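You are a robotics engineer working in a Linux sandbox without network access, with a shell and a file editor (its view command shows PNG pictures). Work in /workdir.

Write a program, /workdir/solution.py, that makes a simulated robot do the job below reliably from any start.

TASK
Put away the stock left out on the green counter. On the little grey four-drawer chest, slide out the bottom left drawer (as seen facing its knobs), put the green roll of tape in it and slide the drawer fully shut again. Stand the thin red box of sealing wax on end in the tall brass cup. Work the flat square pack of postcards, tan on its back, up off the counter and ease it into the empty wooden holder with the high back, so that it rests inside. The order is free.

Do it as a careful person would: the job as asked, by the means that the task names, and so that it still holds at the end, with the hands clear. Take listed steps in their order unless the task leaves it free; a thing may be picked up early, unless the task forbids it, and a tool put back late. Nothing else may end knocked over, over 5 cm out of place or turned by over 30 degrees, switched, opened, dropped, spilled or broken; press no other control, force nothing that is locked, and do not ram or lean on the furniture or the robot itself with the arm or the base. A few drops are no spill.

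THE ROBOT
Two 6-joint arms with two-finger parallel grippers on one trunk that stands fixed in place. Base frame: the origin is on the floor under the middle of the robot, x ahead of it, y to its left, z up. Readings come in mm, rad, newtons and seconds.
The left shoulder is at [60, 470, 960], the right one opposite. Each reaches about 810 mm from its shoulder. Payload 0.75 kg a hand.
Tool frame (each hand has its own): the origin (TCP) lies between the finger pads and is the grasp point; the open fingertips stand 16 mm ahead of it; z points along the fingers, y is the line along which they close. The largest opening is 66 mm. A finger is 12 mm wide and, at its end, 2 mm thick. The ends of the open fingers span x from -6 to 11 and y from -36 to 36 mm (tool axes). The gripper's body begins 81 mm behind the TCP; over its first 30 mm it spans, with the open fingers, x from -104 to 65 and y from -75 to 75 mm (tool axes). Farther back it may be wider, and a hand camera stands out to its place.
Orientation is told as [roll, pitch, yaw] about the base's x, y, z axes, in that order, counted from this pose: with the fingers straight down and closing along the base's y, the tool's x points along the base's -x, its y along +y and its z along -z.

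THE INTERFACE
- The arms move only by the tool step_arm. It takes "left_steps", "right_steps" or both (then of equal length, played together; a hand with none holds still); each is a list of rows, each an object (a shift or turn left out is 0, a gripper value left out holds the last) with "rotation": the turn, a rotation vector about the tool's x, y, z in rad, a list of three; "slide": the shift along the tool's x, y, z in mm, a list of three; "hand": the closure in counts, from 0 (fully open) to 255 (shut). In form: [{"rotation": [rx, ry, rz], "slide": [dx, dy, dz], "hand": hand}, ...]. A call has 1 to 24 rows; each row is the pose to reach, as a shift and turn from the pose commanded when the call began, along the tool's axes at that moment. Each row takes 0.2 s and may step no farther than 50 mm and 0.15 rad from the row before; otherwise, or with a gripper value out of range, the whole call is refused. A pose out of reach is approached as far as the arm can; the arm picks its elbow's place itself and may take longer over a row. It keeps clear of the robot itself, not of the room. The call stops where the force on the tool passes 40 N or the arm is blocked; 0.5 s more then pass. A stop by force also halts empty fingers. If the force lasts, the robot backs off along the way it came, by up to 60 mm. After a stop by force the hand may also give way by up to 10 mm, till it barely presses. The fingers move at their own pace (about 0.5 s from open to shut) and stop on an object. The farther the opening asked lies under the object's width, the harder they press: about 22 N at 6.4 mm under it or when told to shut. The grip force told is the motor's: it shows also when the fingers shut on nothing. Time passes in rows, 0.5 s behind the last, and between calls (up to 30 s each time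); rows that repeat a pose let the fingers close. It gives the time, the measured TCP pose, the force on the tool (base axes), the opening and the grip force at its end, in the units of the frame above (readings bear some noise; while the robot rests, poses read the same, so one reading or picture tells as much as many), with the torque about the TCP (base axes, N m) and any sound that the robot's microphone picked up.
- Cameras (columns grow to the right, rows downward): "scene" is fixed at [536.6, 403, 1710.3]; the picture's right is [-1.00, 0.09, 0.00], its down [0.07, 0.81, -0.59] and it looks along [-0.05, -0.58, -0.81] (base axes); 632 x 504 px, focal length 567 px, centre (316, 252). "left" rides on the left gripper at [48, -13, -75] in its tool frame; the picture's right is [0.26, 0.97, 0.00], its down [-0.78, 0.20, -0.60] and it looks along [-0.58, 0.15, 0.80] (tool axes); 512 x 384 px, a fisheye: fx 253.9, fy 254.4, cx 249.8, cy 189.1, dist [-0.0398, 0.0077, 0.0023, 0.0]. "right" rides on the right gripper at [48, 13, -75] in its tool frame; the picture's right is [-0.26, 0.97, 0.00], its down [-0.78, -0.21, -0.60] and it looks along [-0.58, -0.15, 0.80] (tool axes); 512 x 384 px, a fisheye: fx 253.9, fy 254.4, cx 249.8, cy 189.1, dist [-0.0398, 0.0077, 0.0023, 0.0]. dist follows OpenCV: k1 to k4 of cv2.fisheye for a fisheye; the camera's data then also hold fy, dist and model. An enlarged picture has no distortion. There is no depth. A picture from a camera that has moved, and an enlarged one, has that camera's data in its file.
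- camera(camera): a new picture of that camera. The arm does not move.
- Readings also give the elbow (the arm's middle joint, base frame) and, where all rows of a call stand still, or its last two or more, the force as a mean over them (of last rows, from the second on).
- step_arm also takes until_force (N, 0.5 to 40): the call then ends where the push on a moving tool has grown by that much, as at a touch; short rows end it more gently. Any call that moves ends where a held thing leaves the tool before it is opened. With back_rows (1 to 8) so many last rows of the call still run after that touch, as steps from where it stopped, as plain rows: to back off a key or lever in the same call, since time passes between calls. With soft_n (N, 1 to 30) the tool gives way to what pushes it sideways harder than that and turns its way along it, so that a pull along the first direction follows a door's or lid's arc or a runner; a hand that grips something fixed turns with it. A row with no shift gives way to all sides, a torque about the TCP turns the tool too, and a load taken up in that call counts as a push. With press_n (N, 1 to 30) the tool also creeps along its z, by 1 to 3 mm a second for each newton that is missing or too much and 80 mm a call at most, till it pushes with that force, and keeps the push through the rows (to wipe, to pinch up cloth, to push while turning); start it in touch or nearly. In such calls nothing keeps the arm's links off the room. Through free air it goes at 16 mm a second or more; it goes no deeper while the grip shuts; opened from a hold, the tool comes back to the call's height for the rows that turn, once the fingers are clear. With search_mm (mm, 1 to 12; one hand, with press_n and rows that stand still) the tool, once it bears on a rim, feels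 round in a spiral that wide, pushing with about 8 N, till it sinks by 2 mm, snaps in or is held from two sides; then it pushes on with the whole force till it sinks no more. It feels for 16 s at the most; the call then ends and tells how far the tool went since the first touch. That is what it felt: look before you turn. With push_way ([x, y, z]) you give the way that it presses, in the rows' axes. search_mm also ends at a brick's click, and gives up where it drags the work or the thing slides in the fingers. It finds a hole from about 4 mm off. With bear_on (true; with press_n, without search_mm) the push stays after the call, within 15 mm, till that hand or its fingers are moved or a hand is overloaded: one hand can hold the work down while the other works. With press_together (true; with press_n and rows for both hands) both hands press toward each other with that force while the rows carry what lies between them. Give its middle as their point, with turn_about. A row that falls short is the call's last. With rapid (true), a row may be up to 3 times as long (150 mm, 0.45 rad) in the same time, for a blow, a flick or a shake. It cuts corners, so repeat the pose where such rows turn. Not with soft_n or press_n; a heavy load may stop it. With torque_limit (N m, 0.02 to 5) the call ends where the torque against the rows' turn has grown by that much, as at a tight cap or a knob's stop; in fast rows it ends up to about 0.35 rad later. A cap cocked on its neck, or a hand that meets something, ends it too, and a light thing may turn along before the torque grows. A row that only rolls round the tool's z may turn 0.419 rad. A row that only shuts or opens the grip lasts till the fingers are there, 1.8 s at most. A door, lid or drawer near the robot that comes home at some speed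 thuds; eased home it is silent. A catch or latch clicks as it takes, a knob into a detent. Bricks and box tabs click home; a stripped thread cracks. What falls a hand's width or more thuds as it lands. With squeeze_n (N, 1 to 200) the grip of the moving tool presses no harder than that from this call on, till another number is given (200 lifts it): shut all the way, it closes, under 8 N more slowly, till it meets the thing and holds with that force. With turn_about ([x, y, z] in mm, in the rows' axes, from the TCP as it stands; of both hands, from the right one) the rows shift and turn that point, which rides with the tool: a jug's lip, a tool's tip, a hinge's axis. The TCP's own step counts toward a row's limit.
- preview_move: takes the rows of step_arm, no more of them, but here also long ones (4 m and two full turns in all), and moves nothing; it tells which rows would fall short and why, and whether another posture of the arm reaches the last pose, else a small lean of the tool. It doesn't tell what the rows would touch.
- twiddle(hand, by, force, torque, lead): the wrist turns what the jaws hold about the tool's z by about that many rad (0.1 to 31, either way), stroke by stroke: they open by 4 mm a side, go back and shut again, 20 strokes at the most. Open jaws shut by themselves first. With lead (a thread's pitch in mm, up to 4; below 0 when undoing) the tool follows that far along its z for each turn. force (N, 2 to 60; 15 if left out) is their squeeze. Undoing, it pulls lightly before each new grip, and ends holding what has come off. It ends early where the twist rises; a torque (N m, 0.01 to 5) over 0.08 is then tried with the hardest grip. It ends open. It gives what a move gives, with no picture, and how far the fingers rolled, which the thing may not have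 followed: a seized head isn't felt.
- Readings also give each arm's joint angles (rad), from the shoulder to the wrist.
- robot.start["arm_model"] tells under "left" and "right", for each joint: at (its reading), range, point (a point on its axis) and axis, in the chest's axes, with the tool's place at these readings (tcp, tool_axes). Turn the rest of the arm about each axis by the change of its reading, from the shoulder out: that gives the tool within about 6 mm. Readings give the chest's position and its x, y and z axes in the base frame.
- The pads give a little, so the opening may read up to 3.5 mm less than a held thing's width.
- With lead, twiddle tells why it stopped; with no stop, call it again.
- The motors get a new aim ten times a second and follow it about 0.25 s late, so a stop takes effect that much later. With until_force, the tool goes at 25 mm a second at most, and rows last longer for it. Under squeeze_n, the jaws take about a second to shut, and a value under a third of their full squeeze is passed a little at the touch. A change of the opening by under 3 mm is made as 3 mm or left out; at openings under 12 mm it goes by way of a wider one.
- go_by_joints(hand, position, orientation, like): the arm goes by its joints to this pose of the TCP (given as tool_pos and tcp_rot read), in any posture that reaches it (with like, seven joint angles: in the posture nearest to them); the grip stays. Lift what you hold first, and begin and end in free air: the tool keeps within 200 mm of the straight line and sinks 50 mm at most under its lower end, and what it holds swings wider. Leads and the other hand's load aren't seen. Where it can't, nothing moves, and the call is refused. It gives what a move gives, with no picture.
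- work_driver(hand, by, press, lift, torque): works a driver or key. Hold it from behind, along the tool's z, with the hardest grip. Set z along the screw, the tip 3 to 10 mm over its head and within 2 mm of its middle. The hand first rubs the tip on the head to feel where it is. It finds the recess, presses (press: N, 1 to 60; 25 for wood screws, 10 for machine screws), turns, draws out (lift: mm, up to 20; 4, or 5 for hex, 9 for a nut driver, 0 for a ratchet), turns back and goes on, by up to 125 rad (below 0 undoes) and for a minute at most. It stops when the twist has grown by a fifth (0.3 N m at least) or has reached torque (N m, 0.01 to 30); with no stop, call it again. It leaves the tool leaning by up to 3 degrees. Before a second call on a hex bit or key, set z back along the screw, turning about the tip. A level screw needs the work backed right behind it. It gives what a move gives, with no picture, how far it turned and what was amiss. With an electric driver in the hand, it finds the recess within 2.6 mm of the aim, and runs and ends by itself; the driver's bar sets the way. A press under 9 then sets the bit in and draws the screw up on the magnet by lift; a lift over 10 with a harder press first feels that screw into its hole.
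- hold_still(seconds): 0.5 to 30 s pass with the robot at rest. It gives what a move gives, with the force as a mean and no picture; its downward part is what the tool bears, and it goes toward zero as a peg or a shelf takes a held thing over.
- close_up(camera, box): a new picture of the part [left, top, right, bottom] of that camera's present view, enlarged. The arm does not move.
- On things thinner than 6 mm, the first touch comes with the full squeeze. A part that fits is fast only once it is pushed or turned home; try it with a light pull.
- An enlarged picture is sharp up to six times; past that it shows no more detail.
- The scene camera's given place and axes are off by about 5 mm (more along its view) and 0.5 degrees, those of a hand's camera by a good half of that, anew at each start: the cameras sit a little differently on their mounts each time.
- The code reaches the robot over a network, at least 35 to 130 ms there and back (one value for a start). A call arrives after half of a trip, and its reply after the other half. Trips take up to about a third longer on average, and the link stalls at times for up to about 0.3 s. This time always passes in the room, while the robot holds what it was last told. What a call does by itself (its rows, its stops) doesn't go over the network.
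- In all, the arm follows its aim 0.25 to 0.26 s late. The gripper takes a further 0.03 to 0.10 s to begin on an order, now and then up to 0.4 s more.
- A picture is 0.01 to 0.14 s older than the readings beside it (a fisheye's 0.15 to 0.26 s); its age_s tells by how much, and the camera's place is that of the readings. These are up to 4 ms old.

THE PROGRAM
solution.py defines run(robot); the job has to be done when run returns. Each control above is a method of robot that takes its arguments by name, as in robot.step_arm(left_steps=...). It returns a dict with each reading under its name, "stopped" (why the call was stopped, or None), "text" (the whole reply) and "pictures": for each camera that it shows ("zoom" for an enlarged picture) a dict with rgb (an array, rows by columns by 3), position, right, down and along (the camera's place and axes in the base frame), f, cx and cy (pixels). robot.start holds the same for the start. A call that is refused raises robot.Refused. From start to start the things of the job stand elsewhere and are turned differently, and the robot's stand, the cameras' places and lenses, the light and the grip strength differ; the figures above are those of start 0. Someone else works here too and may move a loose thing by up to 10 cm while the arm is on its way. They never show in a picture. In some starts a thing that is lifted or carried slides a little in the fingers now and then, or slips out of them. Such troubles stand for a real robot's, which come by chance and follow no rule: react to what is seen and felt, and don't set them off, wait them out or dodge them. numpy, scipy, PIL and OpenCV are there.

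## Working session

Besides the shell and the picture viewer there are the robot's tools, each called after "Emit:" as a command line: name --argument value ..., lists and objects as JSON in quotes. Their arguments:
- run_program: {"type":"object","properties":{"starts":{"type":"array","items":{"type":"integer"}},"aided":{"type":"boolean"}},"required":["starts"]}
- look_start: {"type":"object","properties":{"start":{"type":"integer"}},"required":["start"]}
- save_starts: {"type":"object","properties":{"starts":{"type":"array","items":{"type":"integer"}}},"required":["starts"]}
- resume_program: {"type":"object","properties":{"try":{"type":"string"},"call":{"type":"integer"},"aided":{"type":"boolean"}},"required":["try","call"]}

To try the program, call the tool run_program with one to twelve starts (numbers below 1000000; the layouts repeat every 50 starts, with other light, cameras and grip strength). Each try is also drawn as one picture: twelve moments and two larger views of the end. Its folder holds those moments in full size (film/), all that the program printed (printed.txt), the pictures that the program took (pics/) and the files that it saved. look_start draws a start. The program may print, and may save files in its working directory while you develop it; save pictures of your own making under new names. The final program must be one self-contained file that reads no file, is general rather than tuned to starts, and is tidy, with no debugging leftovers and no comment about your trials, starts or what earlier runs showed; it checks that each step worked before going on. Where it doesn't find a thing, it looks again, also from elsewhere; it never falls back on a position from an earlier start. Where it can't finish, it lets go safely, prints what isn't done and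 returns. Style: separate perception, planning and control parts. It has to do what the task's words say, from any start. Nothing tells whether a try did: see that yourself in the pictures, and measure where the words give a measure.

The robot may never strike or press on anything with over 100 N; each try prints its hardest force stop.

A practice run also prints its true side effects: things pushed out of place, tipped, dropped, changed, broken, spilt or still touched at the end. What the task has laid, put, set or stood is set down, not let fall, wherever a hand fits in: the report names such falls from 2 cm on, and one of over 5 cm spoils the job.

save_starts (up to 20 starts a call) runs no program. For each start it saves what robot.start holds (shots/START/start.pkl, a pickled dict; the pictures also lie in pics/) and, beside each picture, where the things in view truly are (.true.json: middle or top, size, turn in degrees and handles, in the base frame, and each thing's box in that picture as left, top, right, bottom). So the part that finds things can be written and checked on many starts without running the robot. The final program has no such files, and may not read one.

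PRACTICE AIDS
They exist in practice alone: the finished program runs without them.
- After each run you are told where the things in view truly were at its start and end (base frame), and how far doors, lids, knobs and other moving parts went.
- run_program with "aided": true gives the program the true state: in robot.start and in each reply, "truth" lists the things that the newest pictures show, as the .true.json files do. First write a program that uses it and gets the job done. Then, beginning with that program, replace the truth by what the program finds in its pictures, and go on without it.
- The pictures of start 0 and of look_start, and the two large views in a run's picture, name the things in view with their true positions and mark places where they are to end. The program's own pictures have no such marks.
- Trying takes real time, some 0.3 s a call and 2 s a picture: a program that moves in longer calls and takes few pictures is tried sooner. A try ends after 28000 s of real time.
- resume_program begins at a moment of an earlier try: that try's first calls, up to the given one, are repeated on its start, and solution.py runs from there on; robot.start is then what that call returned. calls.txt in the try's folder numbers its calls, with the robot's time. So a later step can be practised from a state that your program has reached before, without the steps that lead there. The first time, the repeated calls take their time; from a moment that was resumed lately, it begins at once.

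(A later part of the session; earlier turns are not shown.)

View /tmp/a.png

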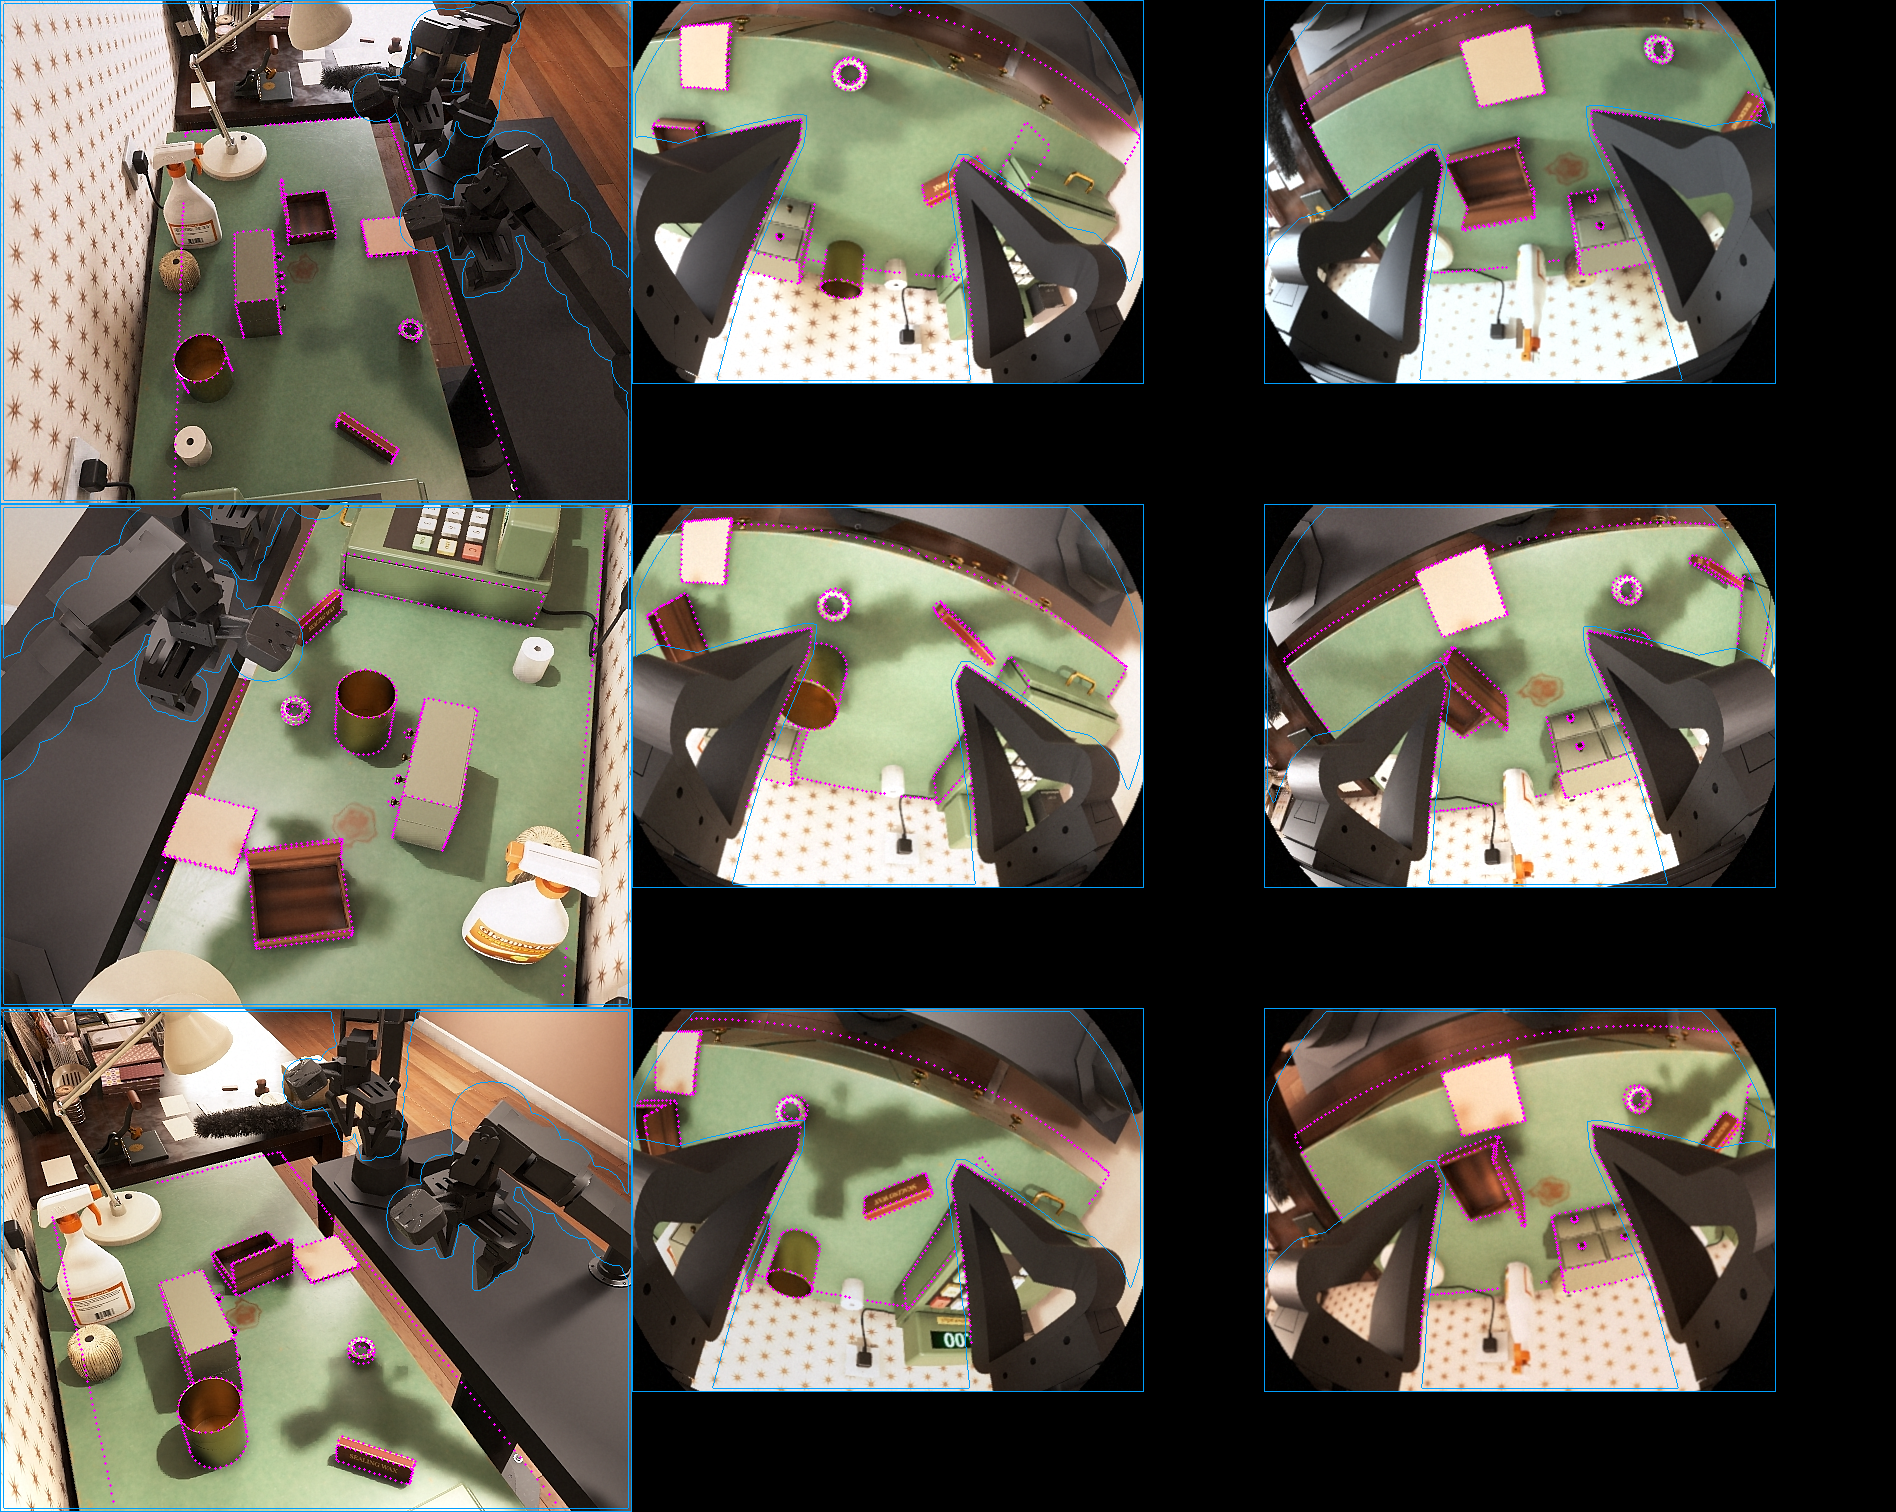

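```bash
cd /workdir; ls dev dev/parts; wc -l dev/parts/*; cat dev/build.py; cat dev/parts/p1_geometry.py
```

```text
dev:
__pycache__
build.py
cam.py
common.py
dv.py
mf.py
mont.py
parts
py
rk.py
sol.py
trk.py

dev/parts:
p1_geometry.py
p2_models.py
p3_perception.py
p4_search.py
  100 dev/parts/p1_geometry.py
  294 dev/parts/p2_models.py
  372 dev/parts/p3_perception.py
  212 dev/parts/p4_search.py
  978 total
import glob,sys
src=''.join(open(p).read() for p in sorted(glob.glob('/workdir/dev/parts/p*.py'))).rstrip()+'\n'
open('/workdir/dev/sol.py','w').write(src)
if len(sys.argv)>1:
    extra='' if sys.argv[1]=='final' else ''.join('\n\n'+open(f'/workdir/dev/{a}.py').read() for a in sys.argv[1:])
    open('/workdir/solution.py','w').write(src+extra)
"""Puts the stock on the shop counter away: wax into the cup, tape into the drawer, cards into the holder.

Parts, in order: geometry, the models of robot and things, perception, planning, control, the job.
Lengths are in mm, angles in rad unless a name says degrees; poses are 4 x 4 matrices in the base frame.
"""
import itertools

import cv2
import numpy as np
from scipy.spatial.transform import Rotation


class Setback(Exception):
    """A step did not work out; the job may look again and retry it."""


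# ======================================================================================================
# Geometry
# ======================================================================================================

X, Y, Z = np.eye(3)
inverse = np.linalg.inv


def length(vectors):
    return np.linalg.norm(vectors, axis=-1)


def unit(vectors):
    return vectors / (length(vectors)[..., None] + 1e-12)


def pose(place=(0, 0, 0), rotation=np.eye(3)):
    """A pose, or a stack of them if either argument is a stack."""
    place, rotation = np.asarray(place, float), np.asarray(rotation, float)
    result = np.zeros(np.broadcast_shapes(place.shape[:-1], rotation.shape[:-2]) + (4, 4))
    result[..., :3, :3], result[..., :3, 3], result[..., 3, 3] = rotation, place, 1
    return result


def shift(x=0, y=0, z=0):
    return pose(np.stack(np.broadcast_arrays(x, y, z), -1))


def turn(axis, angle):
    """Rotation matrices about the coordinate axis numbered 0, 1 or 2."""
    angle = np.asarray(angle, float)
    i, j = (axis + 1) % 3, (axis + 2) % 3
    result = np.zeros(angle.shape + (3, 3))
    result[..., axis, axis] = 1
    result[..., i, i] = result[..., j, j] = np.cos(angle)
    result[..., j, i], result[..., i, j] = np.sin(angle), -np.sin(angle)
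    return result


def spin(axis, degrees):
    return pose(rotation=turn(axis, np.radians(degrees)))


def carry(frame, points):
    """Points given in a frame, or in each of a stack of frames, as seen from outside it."""
    return np.asarray(points, float) @ np.swapaxes(frame[..., :3, :3], -1, -2) + frame[..., None, :3, 3]


def from_twist(twist):
    return pose(twist[:3], Rotation.from_rotvec(twist[3:]).as_matrix())


def to_twist(frame):
    return np.r_[frame[:3, 3], Rotation.from_matrix(frame[:3, :3]).as_rotvec()]


def adjoint(frame):
    """Maps a twist in the frame's axes to the same twist about the outer origin."""
    rotation = frame[:3, :3]
    return np.block([[rotation, np.cross(frame[:3, 3], rotation.T).T], [np.zeros((3, 3)), rotation]])


def apart(first, second):
    """Distance and angle between two poses."""
    twist = to_twist(inverse(first) @ second)
    return length(twist[:3]), length(twist[3:])


def between(first, last, step=6.0):
    """Evenly spaced poses along the straight way from the first (left out) to the last."""
    twist = to_twist(inverse(first) @ last)
    count = int(max(length(twist[:3]), 200 * length(twist[3:])) / step) + 1
    return np.array([first @ from_twist(twist * k / count) for k in range(1, count + 1)])


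def azimuth(vector):
    return np.degrees(np.arctan2(vector[..., 1], vector[..., 0]))


def grid(*axes):
    """All combinations of the axes' values, one array for each axis."""
    return [values.ravel() for values in np.meshgrid(*axes, indexing="ij")]
```

```bash
cd /workdir; cat dev/parts/p2_models.py
```

```text
# ======================================================================================================
# Models: the robot
# ======================================================================================================

FINGERS_DOWN = np.diag([-1.0, 1, -1])
WRIST_TO_TOOL = np.array([[0.0, 0, 1], [0, 1, 0], [-1, 0, 0]])
UPPER_ARM, FOREARM, HAND_LENGTH = np.array([60.0, 0, 300]), 300.0, 199.8
JOINT_LOW = np.array([-2.95, -1.7, 0.42, -2.95, 0.2, -2.95])
JOINT_HIGH = np.array([2.95, 1.15, 3.0, 2.95, 2.12, 2.95])
FULL_GAP = 66.0
FINGERTIP = 16.0

# Sections through a finger: z, least and greatest x, least and greatest distance from the pad's plane.
FINGER = np.array([[16, -1.5, 9, 0, 2.5], [-17, -12.5, 15.5, 2, 15], [-32, -18, 18, 4, 21.5],
                   [-37, -20, 21.5, 5, 31], [-50, -25, 24, 6, 31], [-81, -30, 20, 8, 33]])


def aim(heading, pitch, roll=0):
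    """Tool turned to a heading, pitched below the horizon and rolled from camera-below, all in degrees."""
    return spin(2, heading) @ spin(1, np.asarray(pitch) - 90) @ pose(rotation=FINGERS_DOWN) @ spin(2, roll)


def finger_balls():
    balls = []
    for z in (14.5, 11, 7, 2, -4, -11, -19, -29, -41, -55, -70):
        x0, x1, y0, y1 = (np.interp(-z, -FINGER[:, 0], column) for column in FINGER.T[1:])
        radius = (y1 - y0) / 2
        balls += [(x, y0 + radius, z, radius) for x in np.linspace(x0 + 0.7 * radius, x1 - 0.7 * radius, 3)]
    return np.array(balls)


FINGER_BALLS = finger_balls()


class Arm:
    """Kinematics and bulk of one arm. The methods take stacks of joint angles or poses, too."""

    def __init__(self, side):
        self.sign = 1 if side == "right" else -1
        self.shoulder = np.array([60.0, -470 * self.sign, 960])
        right, along = unit(np.array([-0.256 * self.sign, 0.967, 0])), np.array([-0.576, -0.153 * self.sign, 0.803])
        down = unit(np.cross(along, right))
        self.camera = pose((48, 13 * self.sign, -75), np.c_[right, down, np.cross(right, down)])
        self.body = np.array([(0, y, -97, 26) for y in (-55, -28, 0, 28, 55)]
                             + [(-45, 0, -115, 20), (-82, 0, -107, 33), (48, 13 * self.sign, -90, 20),
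                                (0, 0, -135, 32), (0, 0, -170, 35), (0, 0, -200, 42)], float)

    def from_reading(self, angles):
        return np.array(angles)[[0, 1, 3, 4, 5, 6]] * [self.sign, 1, 1, self.sign, 1, self.sign]

    def chain(self, q):
        """Elbow, wrist, tool pose and the six joint axes."""
        waist = turn(2, q[..., 0])
        upper = waist @ turn(1, q[..., 1])
        fore = upper @ turn(1, q[..., 2] - np.pi / 2) @ turn(0, q[..., 3])
        hand = fore @ turn(1, q[..., 4])
        elbow = self.shoulder + upper @ UPPER_ARM
        wrist = elbow + fore[..., 0] * FOREARM
        tool = pose(wrist + hand[..., 0] * HAND_LENGTH, hand @ turn(0, q[..., 5]) @ WRIST_TO_TOOL)
        return elbow, wrist, tool, (waist[..., 2], waist[..., 1], waist[..., 1], fore[..., 0], fore[..., 1], hand[..., 0])

    def tool(self, q):
        return self.chain(q)[2]

    def jacobian(self, q):
        """The tool's twist about the base's origin for each joint."""
        elbow, wrist, _, axes = self.chain(q)
        pivots = [self.shoulder, self.shoulder, elbow, wrist, wrist, wrist]
        return np.c_[np.cross(pivots, axes), axes].T

    def solve(self, tool):
        """Joint angles for a tool pose, elbow up and wrist bent down; out of reach they break the limits."""
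        wrist = tool[..., :3, 3] - tool[..., :3, 2] * HAND_LENGTH - self.shoulder
        upper, crook = length(UPPER_ARM), np.arctan2(UPPER_ARM[0], UPPER_ARM[2])
        bend = np.arccos(np.clip((length(wrist) ** 2 - upper ** 2 - FOREARM ** 2) / (2 * upper * FOREARM), -1, 1))
        waist = np.arctan2(wrist[..., 1], wrist[..., 0])
        lean = (np.arctan2(length(wrist[..., :2]), wrist[..., 2]) - crook
                - np.arctan2(FOREARM * np.sin(bend), upper + FOREARM * np.cos(bend)))
        fore = turn(2, waist) @ turn(1, lean + bend + crook - np.pi / 2)
        rest = np.swapaxes(fore, -1, -2) @ tool[..., :3, :3] @ WRIST_TO_TOOL.T
        return np.stack([waist, lean, bend + crook, np.arctan2(rest[..., 1, 0], -rest[..., 2, 0]),
                         np.arccos(np.clip(rest[..., 0, 0], -1, 1)), np.arctan2(rest[..., 0, 1], rest[..., 0, 2])], -1)

    @staticmethod
    def leeway(q):
        """How far the joints are from their nearest limit."""
        return np.minimum(q - JOINT_LOW, JOINT_HIGH - q).min(-1)

    def hand_balls(self, gap):
        finger = FINGER_BALLS + [0, gap / 2, 0, 0]
        return np.r_[finger, finger * [1, -1, 1, 1], self.body]

    def link_balls(self, q):
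        """Centres and radii of balls that cover the upper arm and the forearm."""
        elbow, wrist = (point[..., None, :] for point in self.chain(q)[:2])
        upper, fore = np.linspace(0, 0.85, 6)[:, None], np.linspace(0, 0.85, 7)[:, None]
        centres = np.concatenate([self.shoulder + (elbow - self.shoulder) * upper, elbow + (wrist - elbow) * fore], -2)
        return centres, np.array([42.0] * 6 + [50] + [38] * 6)

    def dead_band(self, q):
        """How far the joints rest from their command after moving up and after moving down."""
        elbow, wrist, tool, _ = self.chain(q)
        weights = 0.9 * elbow + 0.7 * wrist + 0.8 * (wrist + 80 * tool[:3, 2]) - 2.4 * self.shoulder
        load = (weights[0] * np.cos(q[0]) + weights[1] * np.sin(q[0])) / 100
        sag = np.array([0, 5.3 + 2.2 * load, 7, 0, 1, 0])
        friction = np.array([3.2, 12.6 + 0.86 * abs(load), 9.5, 4, 4.5, 4])
        return np.array([sag - friction, sag + friction]) / 1000


ARMS = {side: Arm(side) for side in ("left", "right")}
OTHER = {"left": "right", "right": "left"}


# ======================================================================================================
# Models: the things
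# ======================================================================================================

class Shape:
    """A thing in its own frame: solids (boxes, upright tubes) and the edges that show in a picture."""

    def __init__(self):
        self.boxes, self.tubes = np.zeros((0, 2, 3)), []
        self.lines, self.rings, self.walls, self.knobs = [], [], [], []
        self.paint = np.zeros((0, 3))

    def solid(self, low, high):
        self.boxes = np.r_[self.boxes, [[low, high]]]
        return self

    def line(self, *corners):
        self.lines += [(np.array(a, float), np.array(b, float)) for a, b in zip(corners, corners[1:])]
        return self

    def frame(self, x0, x1, y0, y1, z):
        return self.line((x0, y0, z), (x1, y0, z), (x1, y1, z), (x0, y1, z), (x0, y0, z))

    def block(self, low, high):
        for z in (low[2], high[2]):
            self.frame(low[0], high[0], low[1], high[1], z)
        for x, y in itertools.product((low[0], high[0]), (low[1], high[1])):
            self.line((x, y, low[2]), (x, y, high[2]))
        return self.solid(low, high)

    def round_solid(self, middle, inner, outer, bottom, top):
        self.tubes.append((np.array(middle, float), inner, outer, bottom, top))
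        return self

    def tube(self, inner, outer, bottom, top):
        self.rings += [(outer, bottom), (outer, top)]
        self.walls.append((outer, bottom, top))
        return self.round_solid((0, 0), inner, outer, bottom, top)

    def painted(self, xs, ys, zs):
        """Marks points that show the thing's own colour from any side."""
        self.paint = np.stack(grid(xs, ys, zs), -1).astype(float)
        return self

    def outline(self, eye, step):
        """Points on the edges as seen from the eye, hidden ones included, and the edges' directions."""
        points, ways = [], []
        lines = list(self.lines)
        for radius, bottom, top in self.walls:
            if length(eye[:2]) > radius:
                for angle in np.arctan2(eye[1], eye[0]) + np.array([1, -1]) * np.arccos(radius / length(eye[:2])):
                    foot = radius * turn(2, angle)[:, 0]
                    lines.append((foot + bottom * Z, foot + top * Z))
        for a, b in lines:
            count = max(1, int(length(b - a) / step))
            points.append(a + (b - a) * ((np.arange(count) + 0.5) / count)[:, None])
            ways.append(np.tile(unit(b - a), (count, 1)))
        circles = [(z * Z, radius, X, Y) for radius, z in self.rings]
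        for centre, radius in self.knobs:
            across = unit(np.cross(eye - centre, Z))
            circles.append((centre, radius, across, np.cross(unit(eye - centre), across)))
        for centre, radius, u, v in circles:
            angles = np.linspace(0, 2 * np.pi, max(10, int(6.3 * radius / step)), endpoint=False)[:, None]
            points.append(centre + radius * (u * np.cos(angles) + v * np.sin(angles)))
            ways.append(v * np.cos(angles) - u * np.sin(angles))
        return np.concatenate(points), np.concatenate(ways)

    def hides(self, points, eye):
        """Which points the solids cover from the eye."""
        sight = eye - points
        sight = np.where(np.abs(sight) < 1e-6, 1e-6, sight)
        a, b = (self.boxes[:, :1] + 0.4 - points) / sight, (self.boxes[:, 1:] - 0.4 - points) / sight
        hidden = (np.maximum(np.minimum(a, b).max(-1), 0) < np.minimum(np.maximum(a, b).min(-1), 1)).any(0)
        square = (sight[:, :2] ** 2).sum(1)
        for middle, inner, outer, bottom, top in self.tubes:
            flat, radii = points[:, :2] - middle, np.array([[inner + 0.6], [outer - 0.6]])
            mixed = (flat * sight[:, :2]).sum(1)
            root = mixed ** 2 - square * ((flat ** 2).sum(1) - radii ** 2)
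            along = (np.multiply.outer([1, -1], np.sqrt(np.maximum(root, 0))) - mixed) / square
            z = points[:, 2] + along * sight[:, 2]
            hidden |= ((root > 0) & (along > 0) & (along < 1) & (z > bottom + 0.3) & (z < top - 0.3)).any((0, 1))
        return hidden

    def distance(self, points):
        """Signed distance from the solids."""
        excesses = [np.abs(points - (low + high) / 2) - (high - low) / 2 for low, high in self.boxes]
        excesses += [np.stack([np.abs(length(points[..., :2] - middle) - (inner + outer) / 2) - (outer - inner) / 2,
                               np.abs(points[..., 2] - (bottom + top) / 2) - (top - bottom) / 2], -1)
                     for middle, inner, outer, bottom, top in self.tubes]
        return np.min([length(np.maximum(e, 0)) + np.minimum(e.max(-1), 0) for e in excesses], axis=0)


COUNTER_TOP = 860.0
COUNTER_DEPTH, COUNTER_WIDTH = 550.0, 1300.0
WAX_HALF = np.array([7.0, 54, 23])
PACK_HALF = np.array([52.5, 50, 3.5])
TAPE_INNER, TAPE_OUTER, TAPE_HALF = 14.6, 21.6, 7.5
CUP_INNER, CUP_OUTER, CUP_FLOOR, CUP_HEIGHT = 40.5, 43.0, 4.0, 100.0
HOLDER_HALF, HOLDER_WALL = np.array([62.5, 52.5]), 4.5
HOLDER_FLOOR, HOLDER_RIM, HOLDER_BACK = 5.0, 30.0, 82.5
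CHEST_FRONT, KNOB_OUT, KNOB_RADIUS = -36.0, 10.8, 5.8
DRAWER_TRAVEL = 50.0
DRAWER_SHUT = shift(CHEST_FRONT, 38, 0)


def counter_shape():
    """From the top's front right corner: the counter, the wall, the till, the lamp and what else stands there."""
    shape = Shape().frame(0, COUNTER_DEPTH, 0, COUNTER_WIDTH, 0)
    shape.line((100, 940, 2), (440, 940, 2), (440, 940, 82), (100, 940, 82), (100, 940, 2))
    shape.solid((0, 0, -800), (COUNTER_DEPTH, COUNTER_WIDTH, 0)).solid((560, -300, -100), (700, 1500, 900))
    shape.solid((88, 940, 0), (440, 1280, 115)).solid((330, 960, 100), (435, 1260, 215))
    shape.solid((55, 1060, 20), (88, 1170, 70))
    shape.round_solid((373, 120), 0, 85, 0, 35).solid((350, 110, 30), (458, 130, 330))
    shape.solid((220, 110, 330), (458, 130, 456)).round_solid((188, 120), 0, 38, 395, 456)
    shape.round_solid((168, 120), 0, 60, 345, 395).round_solid((160, 120), 0, 80, 300, 345)
    shape.solid((398, 350, 0), (512, 408, 270))
    return shape.round_solid((487, 480), 0, 42, 0, 70).round_solid((440, 840), 0, 25, 0, 57)


def chest_shape():
    """From the middle of the footprint, knobs toward -x; the bottom left drawer is a thing of its own."""
    shape = Shape().block((CHEST_FRONT, -78, 0), (-CHEST_FRONT, 78, 135)).painted((-25, 25), (-60, 0, 60), (30, 110))
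    for y, z in ((-38, 34.5), (-38, 100), (38, 100)):
        centre = np.array([CHEST_FRONT - KNOB_OUT, y, z])
        shape.knobs.append((centre, KNOB_RADIUS))
        shape.solid(centre - [5.5, 4, 4], centre + [KNOB_OUT, 4, 4])
    return shape


KNOB = np.array([-KNOB_OUT, 0, 34.5])


def drawer_shape():
    """From the foot of the middle of the drawer's face."""
    shape = Shape().line((0, -35, 5), (0, 35, 5), (0, 35, 64), (0, -35, 64), (0, -35, 5))
    shape.knobs.append((KNOB, KNOB_RADIUS))
    return shape.solid((0, -35, 5), (4, 35, 64))


def holder_shape():
    """From the middle of the footprint, the high back toward +y."""
    (x, y), wall = HOLDER_HALF, HOLDER_WALL
    shape = Shape().frame(-x, x, -y, y, 0).frame(-x, x, y - wall, y, HOLDER_BACK)
    shape.line((-x, y - wall, HOLDER_RIM), (-x, -y, HOLDER_RIM), (x, -y, HOLDER_RIM), (x, y - wall, HOLDER_RIM))
    for side in (-x, x):
        shape.line((side, -y, 0), (side, -y, HOLDER_RIM)).line((side, y, 0), (side, y, HOLDER_BACK))
        shape.line((side, y - wall, HOLDER_RIM), (side, y - wall, HOLDER_BACK))
    shape.solid((-x, -y, 0), (wall - x, y, HOLDER_RIM)).solid((x - wall, -y, 0), (x, y, HOLDER_RIM))
    shape.solid((-x, -y, 0), (x, wall - y, HOLDER_RIM)).solid((-x, y - wall, 0), (x, y, HOLDER_BACK))
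    return shape.solid((-x, -y, 0), (x, y, HOLDER_FLOOR)).painted((-50, -17, 17, 50), (-40, 0, 40), (18,))


def cup_shape():
    shape = Shape().tube(CUP_INNER, CUP_OUTER, 0, CUP_HEIGHT).solid((-30, -30, 0), (30, 30, CUP_FLOOR))
    return shape.painted((-22, 22), (-22, 22), (15, 50, 85))


def tape_shape():
    shape = Shape().tube(TAPE_INNER, TAPE_OUTER, -TAPE_HALF, TAPE_HALF)
    shape.rings += [(TAPE_INNER, -TAPE_HALF), (TAPE_INNER, TAPE_HALF)]
    return shape.painted((-12.8, 12.8), (-12.8, 12.8), (-4, 4))


def finger_shape(gap):
    """The straight edges of both fingers that their own camera sees against the room."""
    shape = Shape()
    corners = np.array([(-23.37, 6.2, -48), (-1.02, 0.14, 14.97), (8.64, 0.61, 16.1), (15.35, 14.58, -17)])
    for sign in (1, -1):
        shape.line(*(corners + [0, gap / 2, 0]) * [1, sign, 1])
    return shape


ROBOT_STAND = Shape().solid((-220, -600, 733), (180, 600, 833)).solid((-150, -40, 800), (-70, 40, 1600))
SHAPES = {
    "counter": counter_shape(), "chest": chest_shape(), "drawer": drawer_shape(), "holder": holder_shape(),
    "cup": cup_shape(), "tape": tape_shape(),
    "wax": Shape().block(-WAX_HALF, WAX_HALF).painted((0,), (-45, -22, 0, 22, 45), (-14, 0, 14)),
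    "pack": Shape().block(-PACK_HALF, PACK_HALF).painted((-42, -14, 14, 42), (-40, 0, 40), (0,)),
}
```

```bash
cd /workdir; cat dev/parts/p3_perception.py
```

```text
# ======================================================================================================
# Perception: what is believed about the arms, the cameras and the things
# ======================================================================================================

PLAY = np.array([3, 2, 3, 7, 6.5, 8]) / 1000
JOINT_DOUBT = np.array([20, 12, 15, 45, 35, 45]) / 1000
FLEX_DOUBT = np.array([1.5] * 3 + [0.005] * 3)
ON_COUNTER = np.array([10, 10, 0.2, 0.002, 0.002, 0.15])


class Belief:
    """A Kalman filter over joint offsets, backlash, camera mounts and the poses of the things.

    Each frame hangs on a parent (None is the base) by an anchor pose, which a twist in the state corrects.
    The tools hang on their arms. Joint readings are only the motors' angles, so they need correcting too.
    """

    def __init__(self, start):
        self.blocks, self.mean, self.cov = {}, np.zeros(0), np.zeros((0, 0))
        self.ties, self.motors, self.slack, self.gap = {}, {}, {}, {}
        self.missing = set()
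        scene = start["pictures"]["scene"]
        axes = Rotation.from_matrix(np.c_[scene["right"], scene["down"], scene["along"]]).as_matrix()
        self._add("scene camera", [5, 5, 9, 0.008, 0.008, 0.008])
        self.ties["scene camera"] = None, pose(scene["position"], axes)
        for side, arm in ARMS.items():
            self._add(side, FLEX_DOUBT)
            self._add(side + " joints", JOINT_DOUBT)
            self._add(side + " play", [0.35])
            self._add(side + " camera", [2, 2, 3.5, 0.005, 0.005, 0.005])
            self.ties[side + " camera"] = side, arm.camera
            self.motors[side], self.slack[side] = arm.from_reading(start[side + "_joint angles"]), np.zeros(6)
            self.gap[side] = start[side + "_opening"]
        for name in SHAPES:
            self._add(name, np.zeros(6))

    def _add(self, name, doubt):
        self.blocks[name] = slice(len(self.mean), len(self.mean) + len(doubt))
        self.mean = np.r_[self.mean, np.zeros(len(doubt))]
        self.cov = np.diag(np.r_[np.diag(self.cov), np.square(doubt)])

    def __getitem__(self, name):
        return self.frame(name)[0]

    def things(self):
        return [name for name in SHAPES if name in self.ties]

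    def knows(self, name):
        return name in self.ties and name not in self.missing

    def places(self):
        return {name: self[name] for name in self.things() if name not in self.missing}

    def held(self, side):
        return next((name for name in self.things() if self.ties[name][0] == side), None)

    def state(self, name):
        return self.mean[self.blocks[name]]

    def save(self):
        return self.mean.copy(), self.cov.copy(), dict(self.ties), set(self.missing)

    def restore(self, saved):
        self.mean, self.cov, self.ties, self.missing = (part.copy() for part in saved)

    def play(self, side):
        return PLAY * np.clip(1.3 + self.state(side + " play"), 0.3, 2.5)

    def links(self, side):
        """The true joint angles."""
        return self.motors[side] + self.state(side + " joints") - self.play(side) * self.slack[side]

    def frame(self, name):
        """A frame's pose and how its twist about the base's origin changes with the state."""
        motion = np.zeros((6, len(self.mean)))
        if name in ARMS:
            where, jacobian = ARMS[name].tool(self.links(name)), ARMS[name].jacobian(self.links(name))
            motion[:, self.blocks[name + " joints"]] = jacobian
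            motion[:, self.blocks[name + " play"]] = -jacobian @ (PLAY * self.slack[name])[:, None]
        else:
            parent, where = self.ties[name]
            if parent:
                above, motion = self.frame(parent)
                where = above @ where
        where = where @ from_twist(self.state(name))
        motion[:, self.blocks[name]] += adjoint(where)
        return where, motion

    def put(self, name, where, doubt=ON_COUNTER, parent=None):
        """Starts afresh on a thing; its pose and the doubt about it are in the parent's axes."""
        block = self.blocks[name]
        self.ties[name] = parent, where
        self.missing.discard(name)
        self.mean[block] = self.cov[block] = self.cov[:, block] = 0
        self.loosen(name, doubt)

    def loosen(self, name, doubt):
        into_own = adjoint(pose(rotation=self.ties[name][1][:3, :3].T))
        self.cov[self.blocks[name], self.blocks[name]] += into_own @ np.diag(np.square(doubt)) @ into_own.T

    def moved(self, side, motors):
        """Takes in new motor angles: gears change flank, and what was learnt about the flex fades."""
        change = motors - self.motors[side]
        self.slack[side] = np.clip(self.slack[side] + change / self.play(side), -1, 1)
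        self.motors[side] = motors
        block, kept = self.blocks[side], np.exp(-length(change) / 1.5)
        self.mean[block] *= kept
        self.cov[block] *= kept
        self.cov[:, block] *= kept
        self.cov[block, block] += np.diag((1 - kept ** 2) * FLEX_DOUBT ** 2)

    def balls(self, side):
        """Centres and radii of the balls that cover an arm and its hand."""
        hand = ARMS[side].hand_balls(self.gap[side])
        centres, radii = ARMS[side].link_balls(self.links(side))
        return np.r_[centres, carry(self[side], hand[:, :3])], np.r_[radii, hand[:, 3]]


# ======================================================================================================
# Perception: pictures
# ======================================================================================================

class View:
    """One picture with its lens, the parts of it that the robot covers, and its edges."""

    TURNS = 12

    def __init__(self, camera, picture, belief):
        self.camera, self.rgb = camera, np.asarray(picture["rgb"])
        self.focal = np.array([picture["f"], picture.get("fy", picture["f"])])
        self.centre = np.array([picture["cx"], picture["cy"]])
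        self.fisheye = picture["dist"] if picture.get("model") == "fisheye" else None
        self.size = np.array(self.rgb.shape[1::-1])
        red, green, blue = np.log(self.rgb.astype(np.float32) + 15).transpose(2, 0, 1)
        self.tones = np.dstack([(red + green + blue) / 3, 2 * (red - green), blue - (red + green) / 2])
        self.pose = belief[camera + " camera"]
        self.blind = self._blind_parts(belief)
        self._edge_distances, self._nearness = None, {}

    def project(self, points):
        local = (points - self.pose[:3, 3]) @ self.pose[:3, :3]
        if self.fisheye is None:
            return self.centre + self.focal * local[..., :2] / np.maximum(local[..., 2:], 1)
        angle = np.arctan2(length(local[..., :2]), local[..., 2])[..., None]
        bent = angle * (1 + sum(k * angle ** (2 * n + 2) for n, k in enumerate(self.fisheye)))
        return self.centre + self.focal * bent * unit(local[..., :2])

    def slopes(self, points):
        """How each point's pixel moves with the point, as points x 2 x 3."""
        return np.stack([self.project(points + 0.1 * axis) - self.project(points) for axis in (X, Y, Z)], -1) / 0.1

    def normals(self, points, ways):
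        along = unit(self.project(points + 0.5 * ways) - self.project(points))
        return along[..., ::-1] * [-1, 1]

    def lookup(self, image, pixels):
        column, row = np.moveaxis(np.clip(np.rint(pixels), 0, self.size - 1).astype(int), -1, 0)
        return image[row, column]

    def shows(self, points):
        return ~self.lookup(self.blind, self.project(points))

    def pixel_size(self, point):
        return length(point - self.pose[:3, 3]) / self.focal[0]

    def silhouette(self, shape, where):
        """A mask of the pixels that a thing covers."""
        mask = np.zeros(self.rgb.shape[:2], np.uint8)
        points = carry(where, shape.outline(np.zeros(3), 12)[0])
        points = points[(points - self.pose[:3, 3]) @ self.pose[:3, 2] > 0]
        if len(points) > 2:
            cv2.fillConvexPoly(mask, cv2.convexHull(np.clip(self.project(points), -5000, 5000).astype(np.int32)), 1)
        return mask > 0

    def _blind_parts(self, belief):
        blind = np.zeros(self.rgb.shape[:2], np.uint8)
        for side in ARMS:
            if side == self.camera:
                self._draw_fingers(blind, belief[side], belief.gap[side])
                continue
            for centre, radius in zip(*belief.balls(side)):
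                if (centre - self.pose[:3, 3]) @ self.pose[:3, 2] > radius:
                    middle = np.clip(self.project(centre), -5000, 5000).astype(int)
                    cv2.circle(blind, tuple(middle.tolist()), int((radius + 2) / self.pixel_size(centre)), 1, -1)
        if self.fisheye is not None:
            rows, columns = np.indices(blind.shape)
            blind[np.hypot(columns - self.centre[0], rows - self.centre[1]) > 268] = 1
        blind[[0, -1]] = blind[:, [0, -1]] = 1
        return cv2.dilate(blind, np.ones((7, 7), np.uint8)) > 0

    def _draw_fingers(self, blind, tool, gap):
        corners = np.array([(x, y + gap / 2, z) for z, *xy in FINGER for x in xy[:2] for y in xy[2:]])
        mix = np.linspace(0, 1, 6)[:, None, None, None]
        for sign, first in itertools.product((1, -1), range(0, len(corners) - 4, 4)):
            piece = corners[first:first + 8] * [1, sign, 1]
            cloud = (piece[:, None] * mix + piece * (1 - mix)).reshape(-1, 3)
            cv2.fillConvexPoly(blind, cv2.convexHull(np.rint(self.project(carry(tool, cloud))).astype(np.int32)), 1)

    def edges_across(self, points, normals, reach):
        """Offsets and strengths of the edges met along each point's normal, within the reach in pixels."""
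        steps = np.arange(-reach - 3, reach + 3.01, 0.5)
        pixels, profile = self.project(points), 0
        for aside in (-1.5, 0, 1.5):
            path = (pixels + aside * normals[:, ::-1] * [1, -1])[:, None] + steps[:, None] * normals[:, None]
            profile = profile + cv2.remap(self.tones, path.astype(np.float32), None, cv2.INTER_LINEAR,
                                          borderMode=cv2.BORDER_REPLICATE) / 3
        taps = np.arange(-4, 5) / 2
        kernel = taps * np.exp(-taps ** 2)
        change = length(cv2.filter2D(profile, -1, (kernel / (kernel @ taps))[None].astype(np.float32)))
        before, here, after = change[:, 5:-7], change[:, 6:-6], change[:, 7:-5]
        peak = (here > before) & (here >= after)
        offsets = steps[6:-6] + peak * 0.25 * (before - after) / np.minimum(before - 2 * here + after, -1e-9)
        return offsets, peak * here ** 2 / (here ** 2 + 0.04 ** 2)

    def edge_match(self, pixels, normals, spread):
        """For each pixel, how much nearer than usual an edge with that normal lies."""
        spread = int(np.clip(round(spread), 2, 12))
        if spread not in self._nearness:
            near = np.exp(-0.5 * (self._distances() / spread) ** 2)
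            near -= np.array([cv2.blur(layer, (12 * spread + 1,) * 2) for layer in near])
            self._nearness[spread] = near * ~self.blind
        layer = np.rint(np.arctan2(normals[:, 1], normals[:, 0]) / np.pi * self.TURNS).astype(int) % self.TURNS
        column, row = np.moveaxis(np.clip(np.rint(pixels), 0, self.size - 1).astype(int), -1, 0)
        return self._nearness[spread][layer, row, column]

    def _distances(self):
        if self._edge_distances is None:
            smooth = cv2.GaussianBlur(self.tones, (0, 0), 0.9)
            dx, dy = cv2.Sobel(smooth, cv2.CV_32F, 1, 0) / 8, cv2.Sobel(smooth, cv2.CV_32F, 0, 1) / 8
            xx, xy, yy = (dx * dx).sum(2), (dx * dy).sum(2), (dy * dy).sum(2)
            angle = np.arctan2(2 * xy, xx - yy) / 2
            strength = np.sqrt((xx + yy + np.hypot(xx - yy, 2 * xy)) / 2)
            rows, columns = np.indices(angle.shape, np.float32)
            edge = strength > 0.03
            for sign in (1, -1):
                edge &= strength >= cv2.remap(strength, columns + sign * np.cos(angle), rows + sign * np.sin(angle),
                                              cv2.INTER_LINEAR)
            layers = [edge & (np.cos(2 * (angle - k * np.pi / self.TURNS)) > np.cos(0.5)) for k in range(self.TURNS)]
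            self._edge_distances = np.array([cv2.distanceTransform((~layer).astype(np.uint8), cv2.DIST_L2, 3)
                                             for layer in layers])
        return self._edge_distances


# ======================================================================================================
# Perception: fitting the models to a picture
# ======================================================================================================

MODEL_DOUBT = np.array([0.4] * 3 + [0.003] * 3)
FEWEST_POINTS = 8


def own_outline(view, shape, where, spacing=5):
    """A thing's edge points and directions that it doesn't hide itself."""
    eye = carry(inverse(where), [view.pose[:3, 3]])[0]
    step = 12 if shape is SHAPES["counter"] else max(2.0, spacing * view.pixel_size(where[:3, 3]))
    points, ways = shape.outline(eye, step)
    facing = ~shape.hides(points, eye)
    return carry(where, points[facing]), ways[facing] @ where[:3, :3].T


def uncovered(view, points, places, but):
    """Which points no other thing hides."""
    free = np.ones(len(points), bool)
    for name, where in places.items():
        if name != but:
            local = carry(inverse(where), np.r_[points, [view.pose[:3, 3]]])
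            free &= ~SHAPES[name].hides(local[:-1], local[-1])
    return free


class Sighting:
    """The edges of one thing, or of a camera's own fingers, as the belief expects them in a picture."""

    def __init__(self, belief, view, name, places):
        self.name, self.support = name, 0.0
        self.roughness = (MODEL_DOUBT * (3 if name == "counter" else 1)) ** 2
        where, motion = belief.frame(name)
        points, ways = own_outline(view, finger_shape(belief.gap[name]) if name in ARMS else SHAPES[name], where)
        seen = uncovered(view, points, places, name) & (name in ARMS or view.shows(points))
        self.share = seen.mean()
        self.points, self.normals = points[seen], view.normals(points[seen], ways[seen])
        if len(self.points) >= FEWEST_POINTS:
            middle = self.points.mean(0)
            slopes = view.slopes(self.points)
            self.flow = np.concatenate([slopes, np.cross((self.points - middle)[:, None], slopes)], -1)
            self.link = adjoint(pose(-middle)) @ (motion - belief.frame(view.camera + " camera")[1])

    def rate(self, matches):
        """Sets the support from each point's match; edges must be borne out in both directions of the picture."""
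        spread = self.normals.T @ self.normals + 2 * np.eye(2)
        borne = (self.normals.T * matches) @ self.normals + 2 * matches.mean() * np.eye(2)
        self.support = np.sqrt(matches.mean() * max(np.linalg.eigvals(np.linalg.solve(spread, borne)).real.min(), 0))


def sightings(belief, view, names):
    view.pose = belief[view.camera + " camera"]
    places = belief.places()
    found = [Sighting(belief, view, name, places) for name in names]
    return [sighting for sighting in found if len(sighting.points) >= FEWEST_POINTS]


def fit(belief, view, names, guess=0, reaches=(7, 4, 2)):
    """Updates the belief so that the named things' edges meet the picture's; gives their sightings."""
    prior, size = belief.mean.copy(), len(belief.mean)
    belief.mean += guess
    for reach in reaches:
        parts = sightings(belief, view, names)
        edges = [view.edges_across(part.points, part.normals, reach + 2) for part in parts]
        rows = [np.einsum("pi,pij->pj", part.normals, part.flow) for part in parts]
        twists = np.zeros((len(parts), 6))
        for width in np.geomspace(reach / 2, max(reach / 4, 0.7), 4):
            information, pull, terms = np.zeros((size, size)), np.zeros(size), []
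            for part, (offsets, strengths), row, twist in zip(parts, edges, rows, twists):
                match = strengths * np.exp(-0.5 * ((offsets - (row @ twist)[:, None]) / width) ** 2)
                best = np.arange(len(row)), match.argmax(1)
                part.rate(match[best])
                weight = match[best] / (match[best] + 0.15) / 1.5 ** 2
                stiffness = row.T @ (row * weight[:, None])
                softened = inverse(np.eye(6) + stiffness * part.roughness)
                terms.append((softened @ stiffness, softened @ row.T @ (weight * offsets[best])))
                information += part.link.T @ terms[-1][0] @ part.link
                pull += part.link.T @ terms[-1][1]
            system = np.eye(size) + belief.cov @ information
            step = np.linalg.solve(system, belief.cov @ pull + prior - belief.mean)
            twists = [part.link @ step + part.roughness * (force - stiffness @ part.link @ step)
                      for part, (stiffness, force) in zip(parts, terms)]
        belief.mean += step
    cov = np.linalg.solve(system, belief.cov)
    belief.cov = (cov + cov.T) / 2
    view.pose = belief[view.camera + " camera"]
    return {part.name: part for part in parts}


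def rough_guesses(belief, view, names, count=3):
    """Changes of state that bring the edges near the picture's, sought where the belief is least sure."""
    parts = sightings(belief, view, names)
    if not parts:
        return [0]
    flow = np.concatenate([part.flow[::2] @ part.link for part in parts])
    pixels = np.concatenate([view.project(part.points[::2]) for part in parts])
    normals = np.concatenate([part.normals[::2] for part in parts])
    variances, axes = np.linalg.eigh(belief.cov)
    root = axes * np.sqrt(np.maximum(variances, 0))
    _, spreads, ways = np.linalg.svd(flow.reshape(-1, len(root)) @ root / np.sqrt(len(flow)), full_matrices=False)
    if spreads[0] < 1.5:
        return [0]
    counts = np.minimum(np.rint(3 * spreads[:3] / 4.5), 10)
    sigmas = np.stack(grid(*(np.arange(-n, n + 1) * 3 / max(n, 1) for n in counts)), -1)
    changes = root @ ways[:3].T
    scores = view.edge_match(pixels + np.einsum("pij,gj->gpi", flow @ changes, sigmas), normals, 4).mean(1)
    scores -= 0.004 * (sigmas ** 2).sum(1)
    guesses = []
    while len(guesses) < count and scores.max() > -1:
        best = sigmas[scores.argmax()]
        guesses.append(changes @ best)
        scores[length((sigmas - best) * spreads[:3]) < 9] = -1
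    return guesses


def best_fit(belief, view, names):
    """Fits from several rough guesses and keeps the fit that most edges bear out."""
    before, outcomes = belief.save(), []
    for guess in rough_guesses(belief, view, names):
        belief.restore(before)
        parts = fit(belief, view, names, guess)
        outcomes.append((sum(part.support * len(part.points) for part in parts.values()), parts, belief.save()))
    _, parts, after = max(outcomes, key=lambda outcome: outcome[0])
    belief.restore(after)
    view.pose = belief[view.camera + " camera"]
    return parts
```

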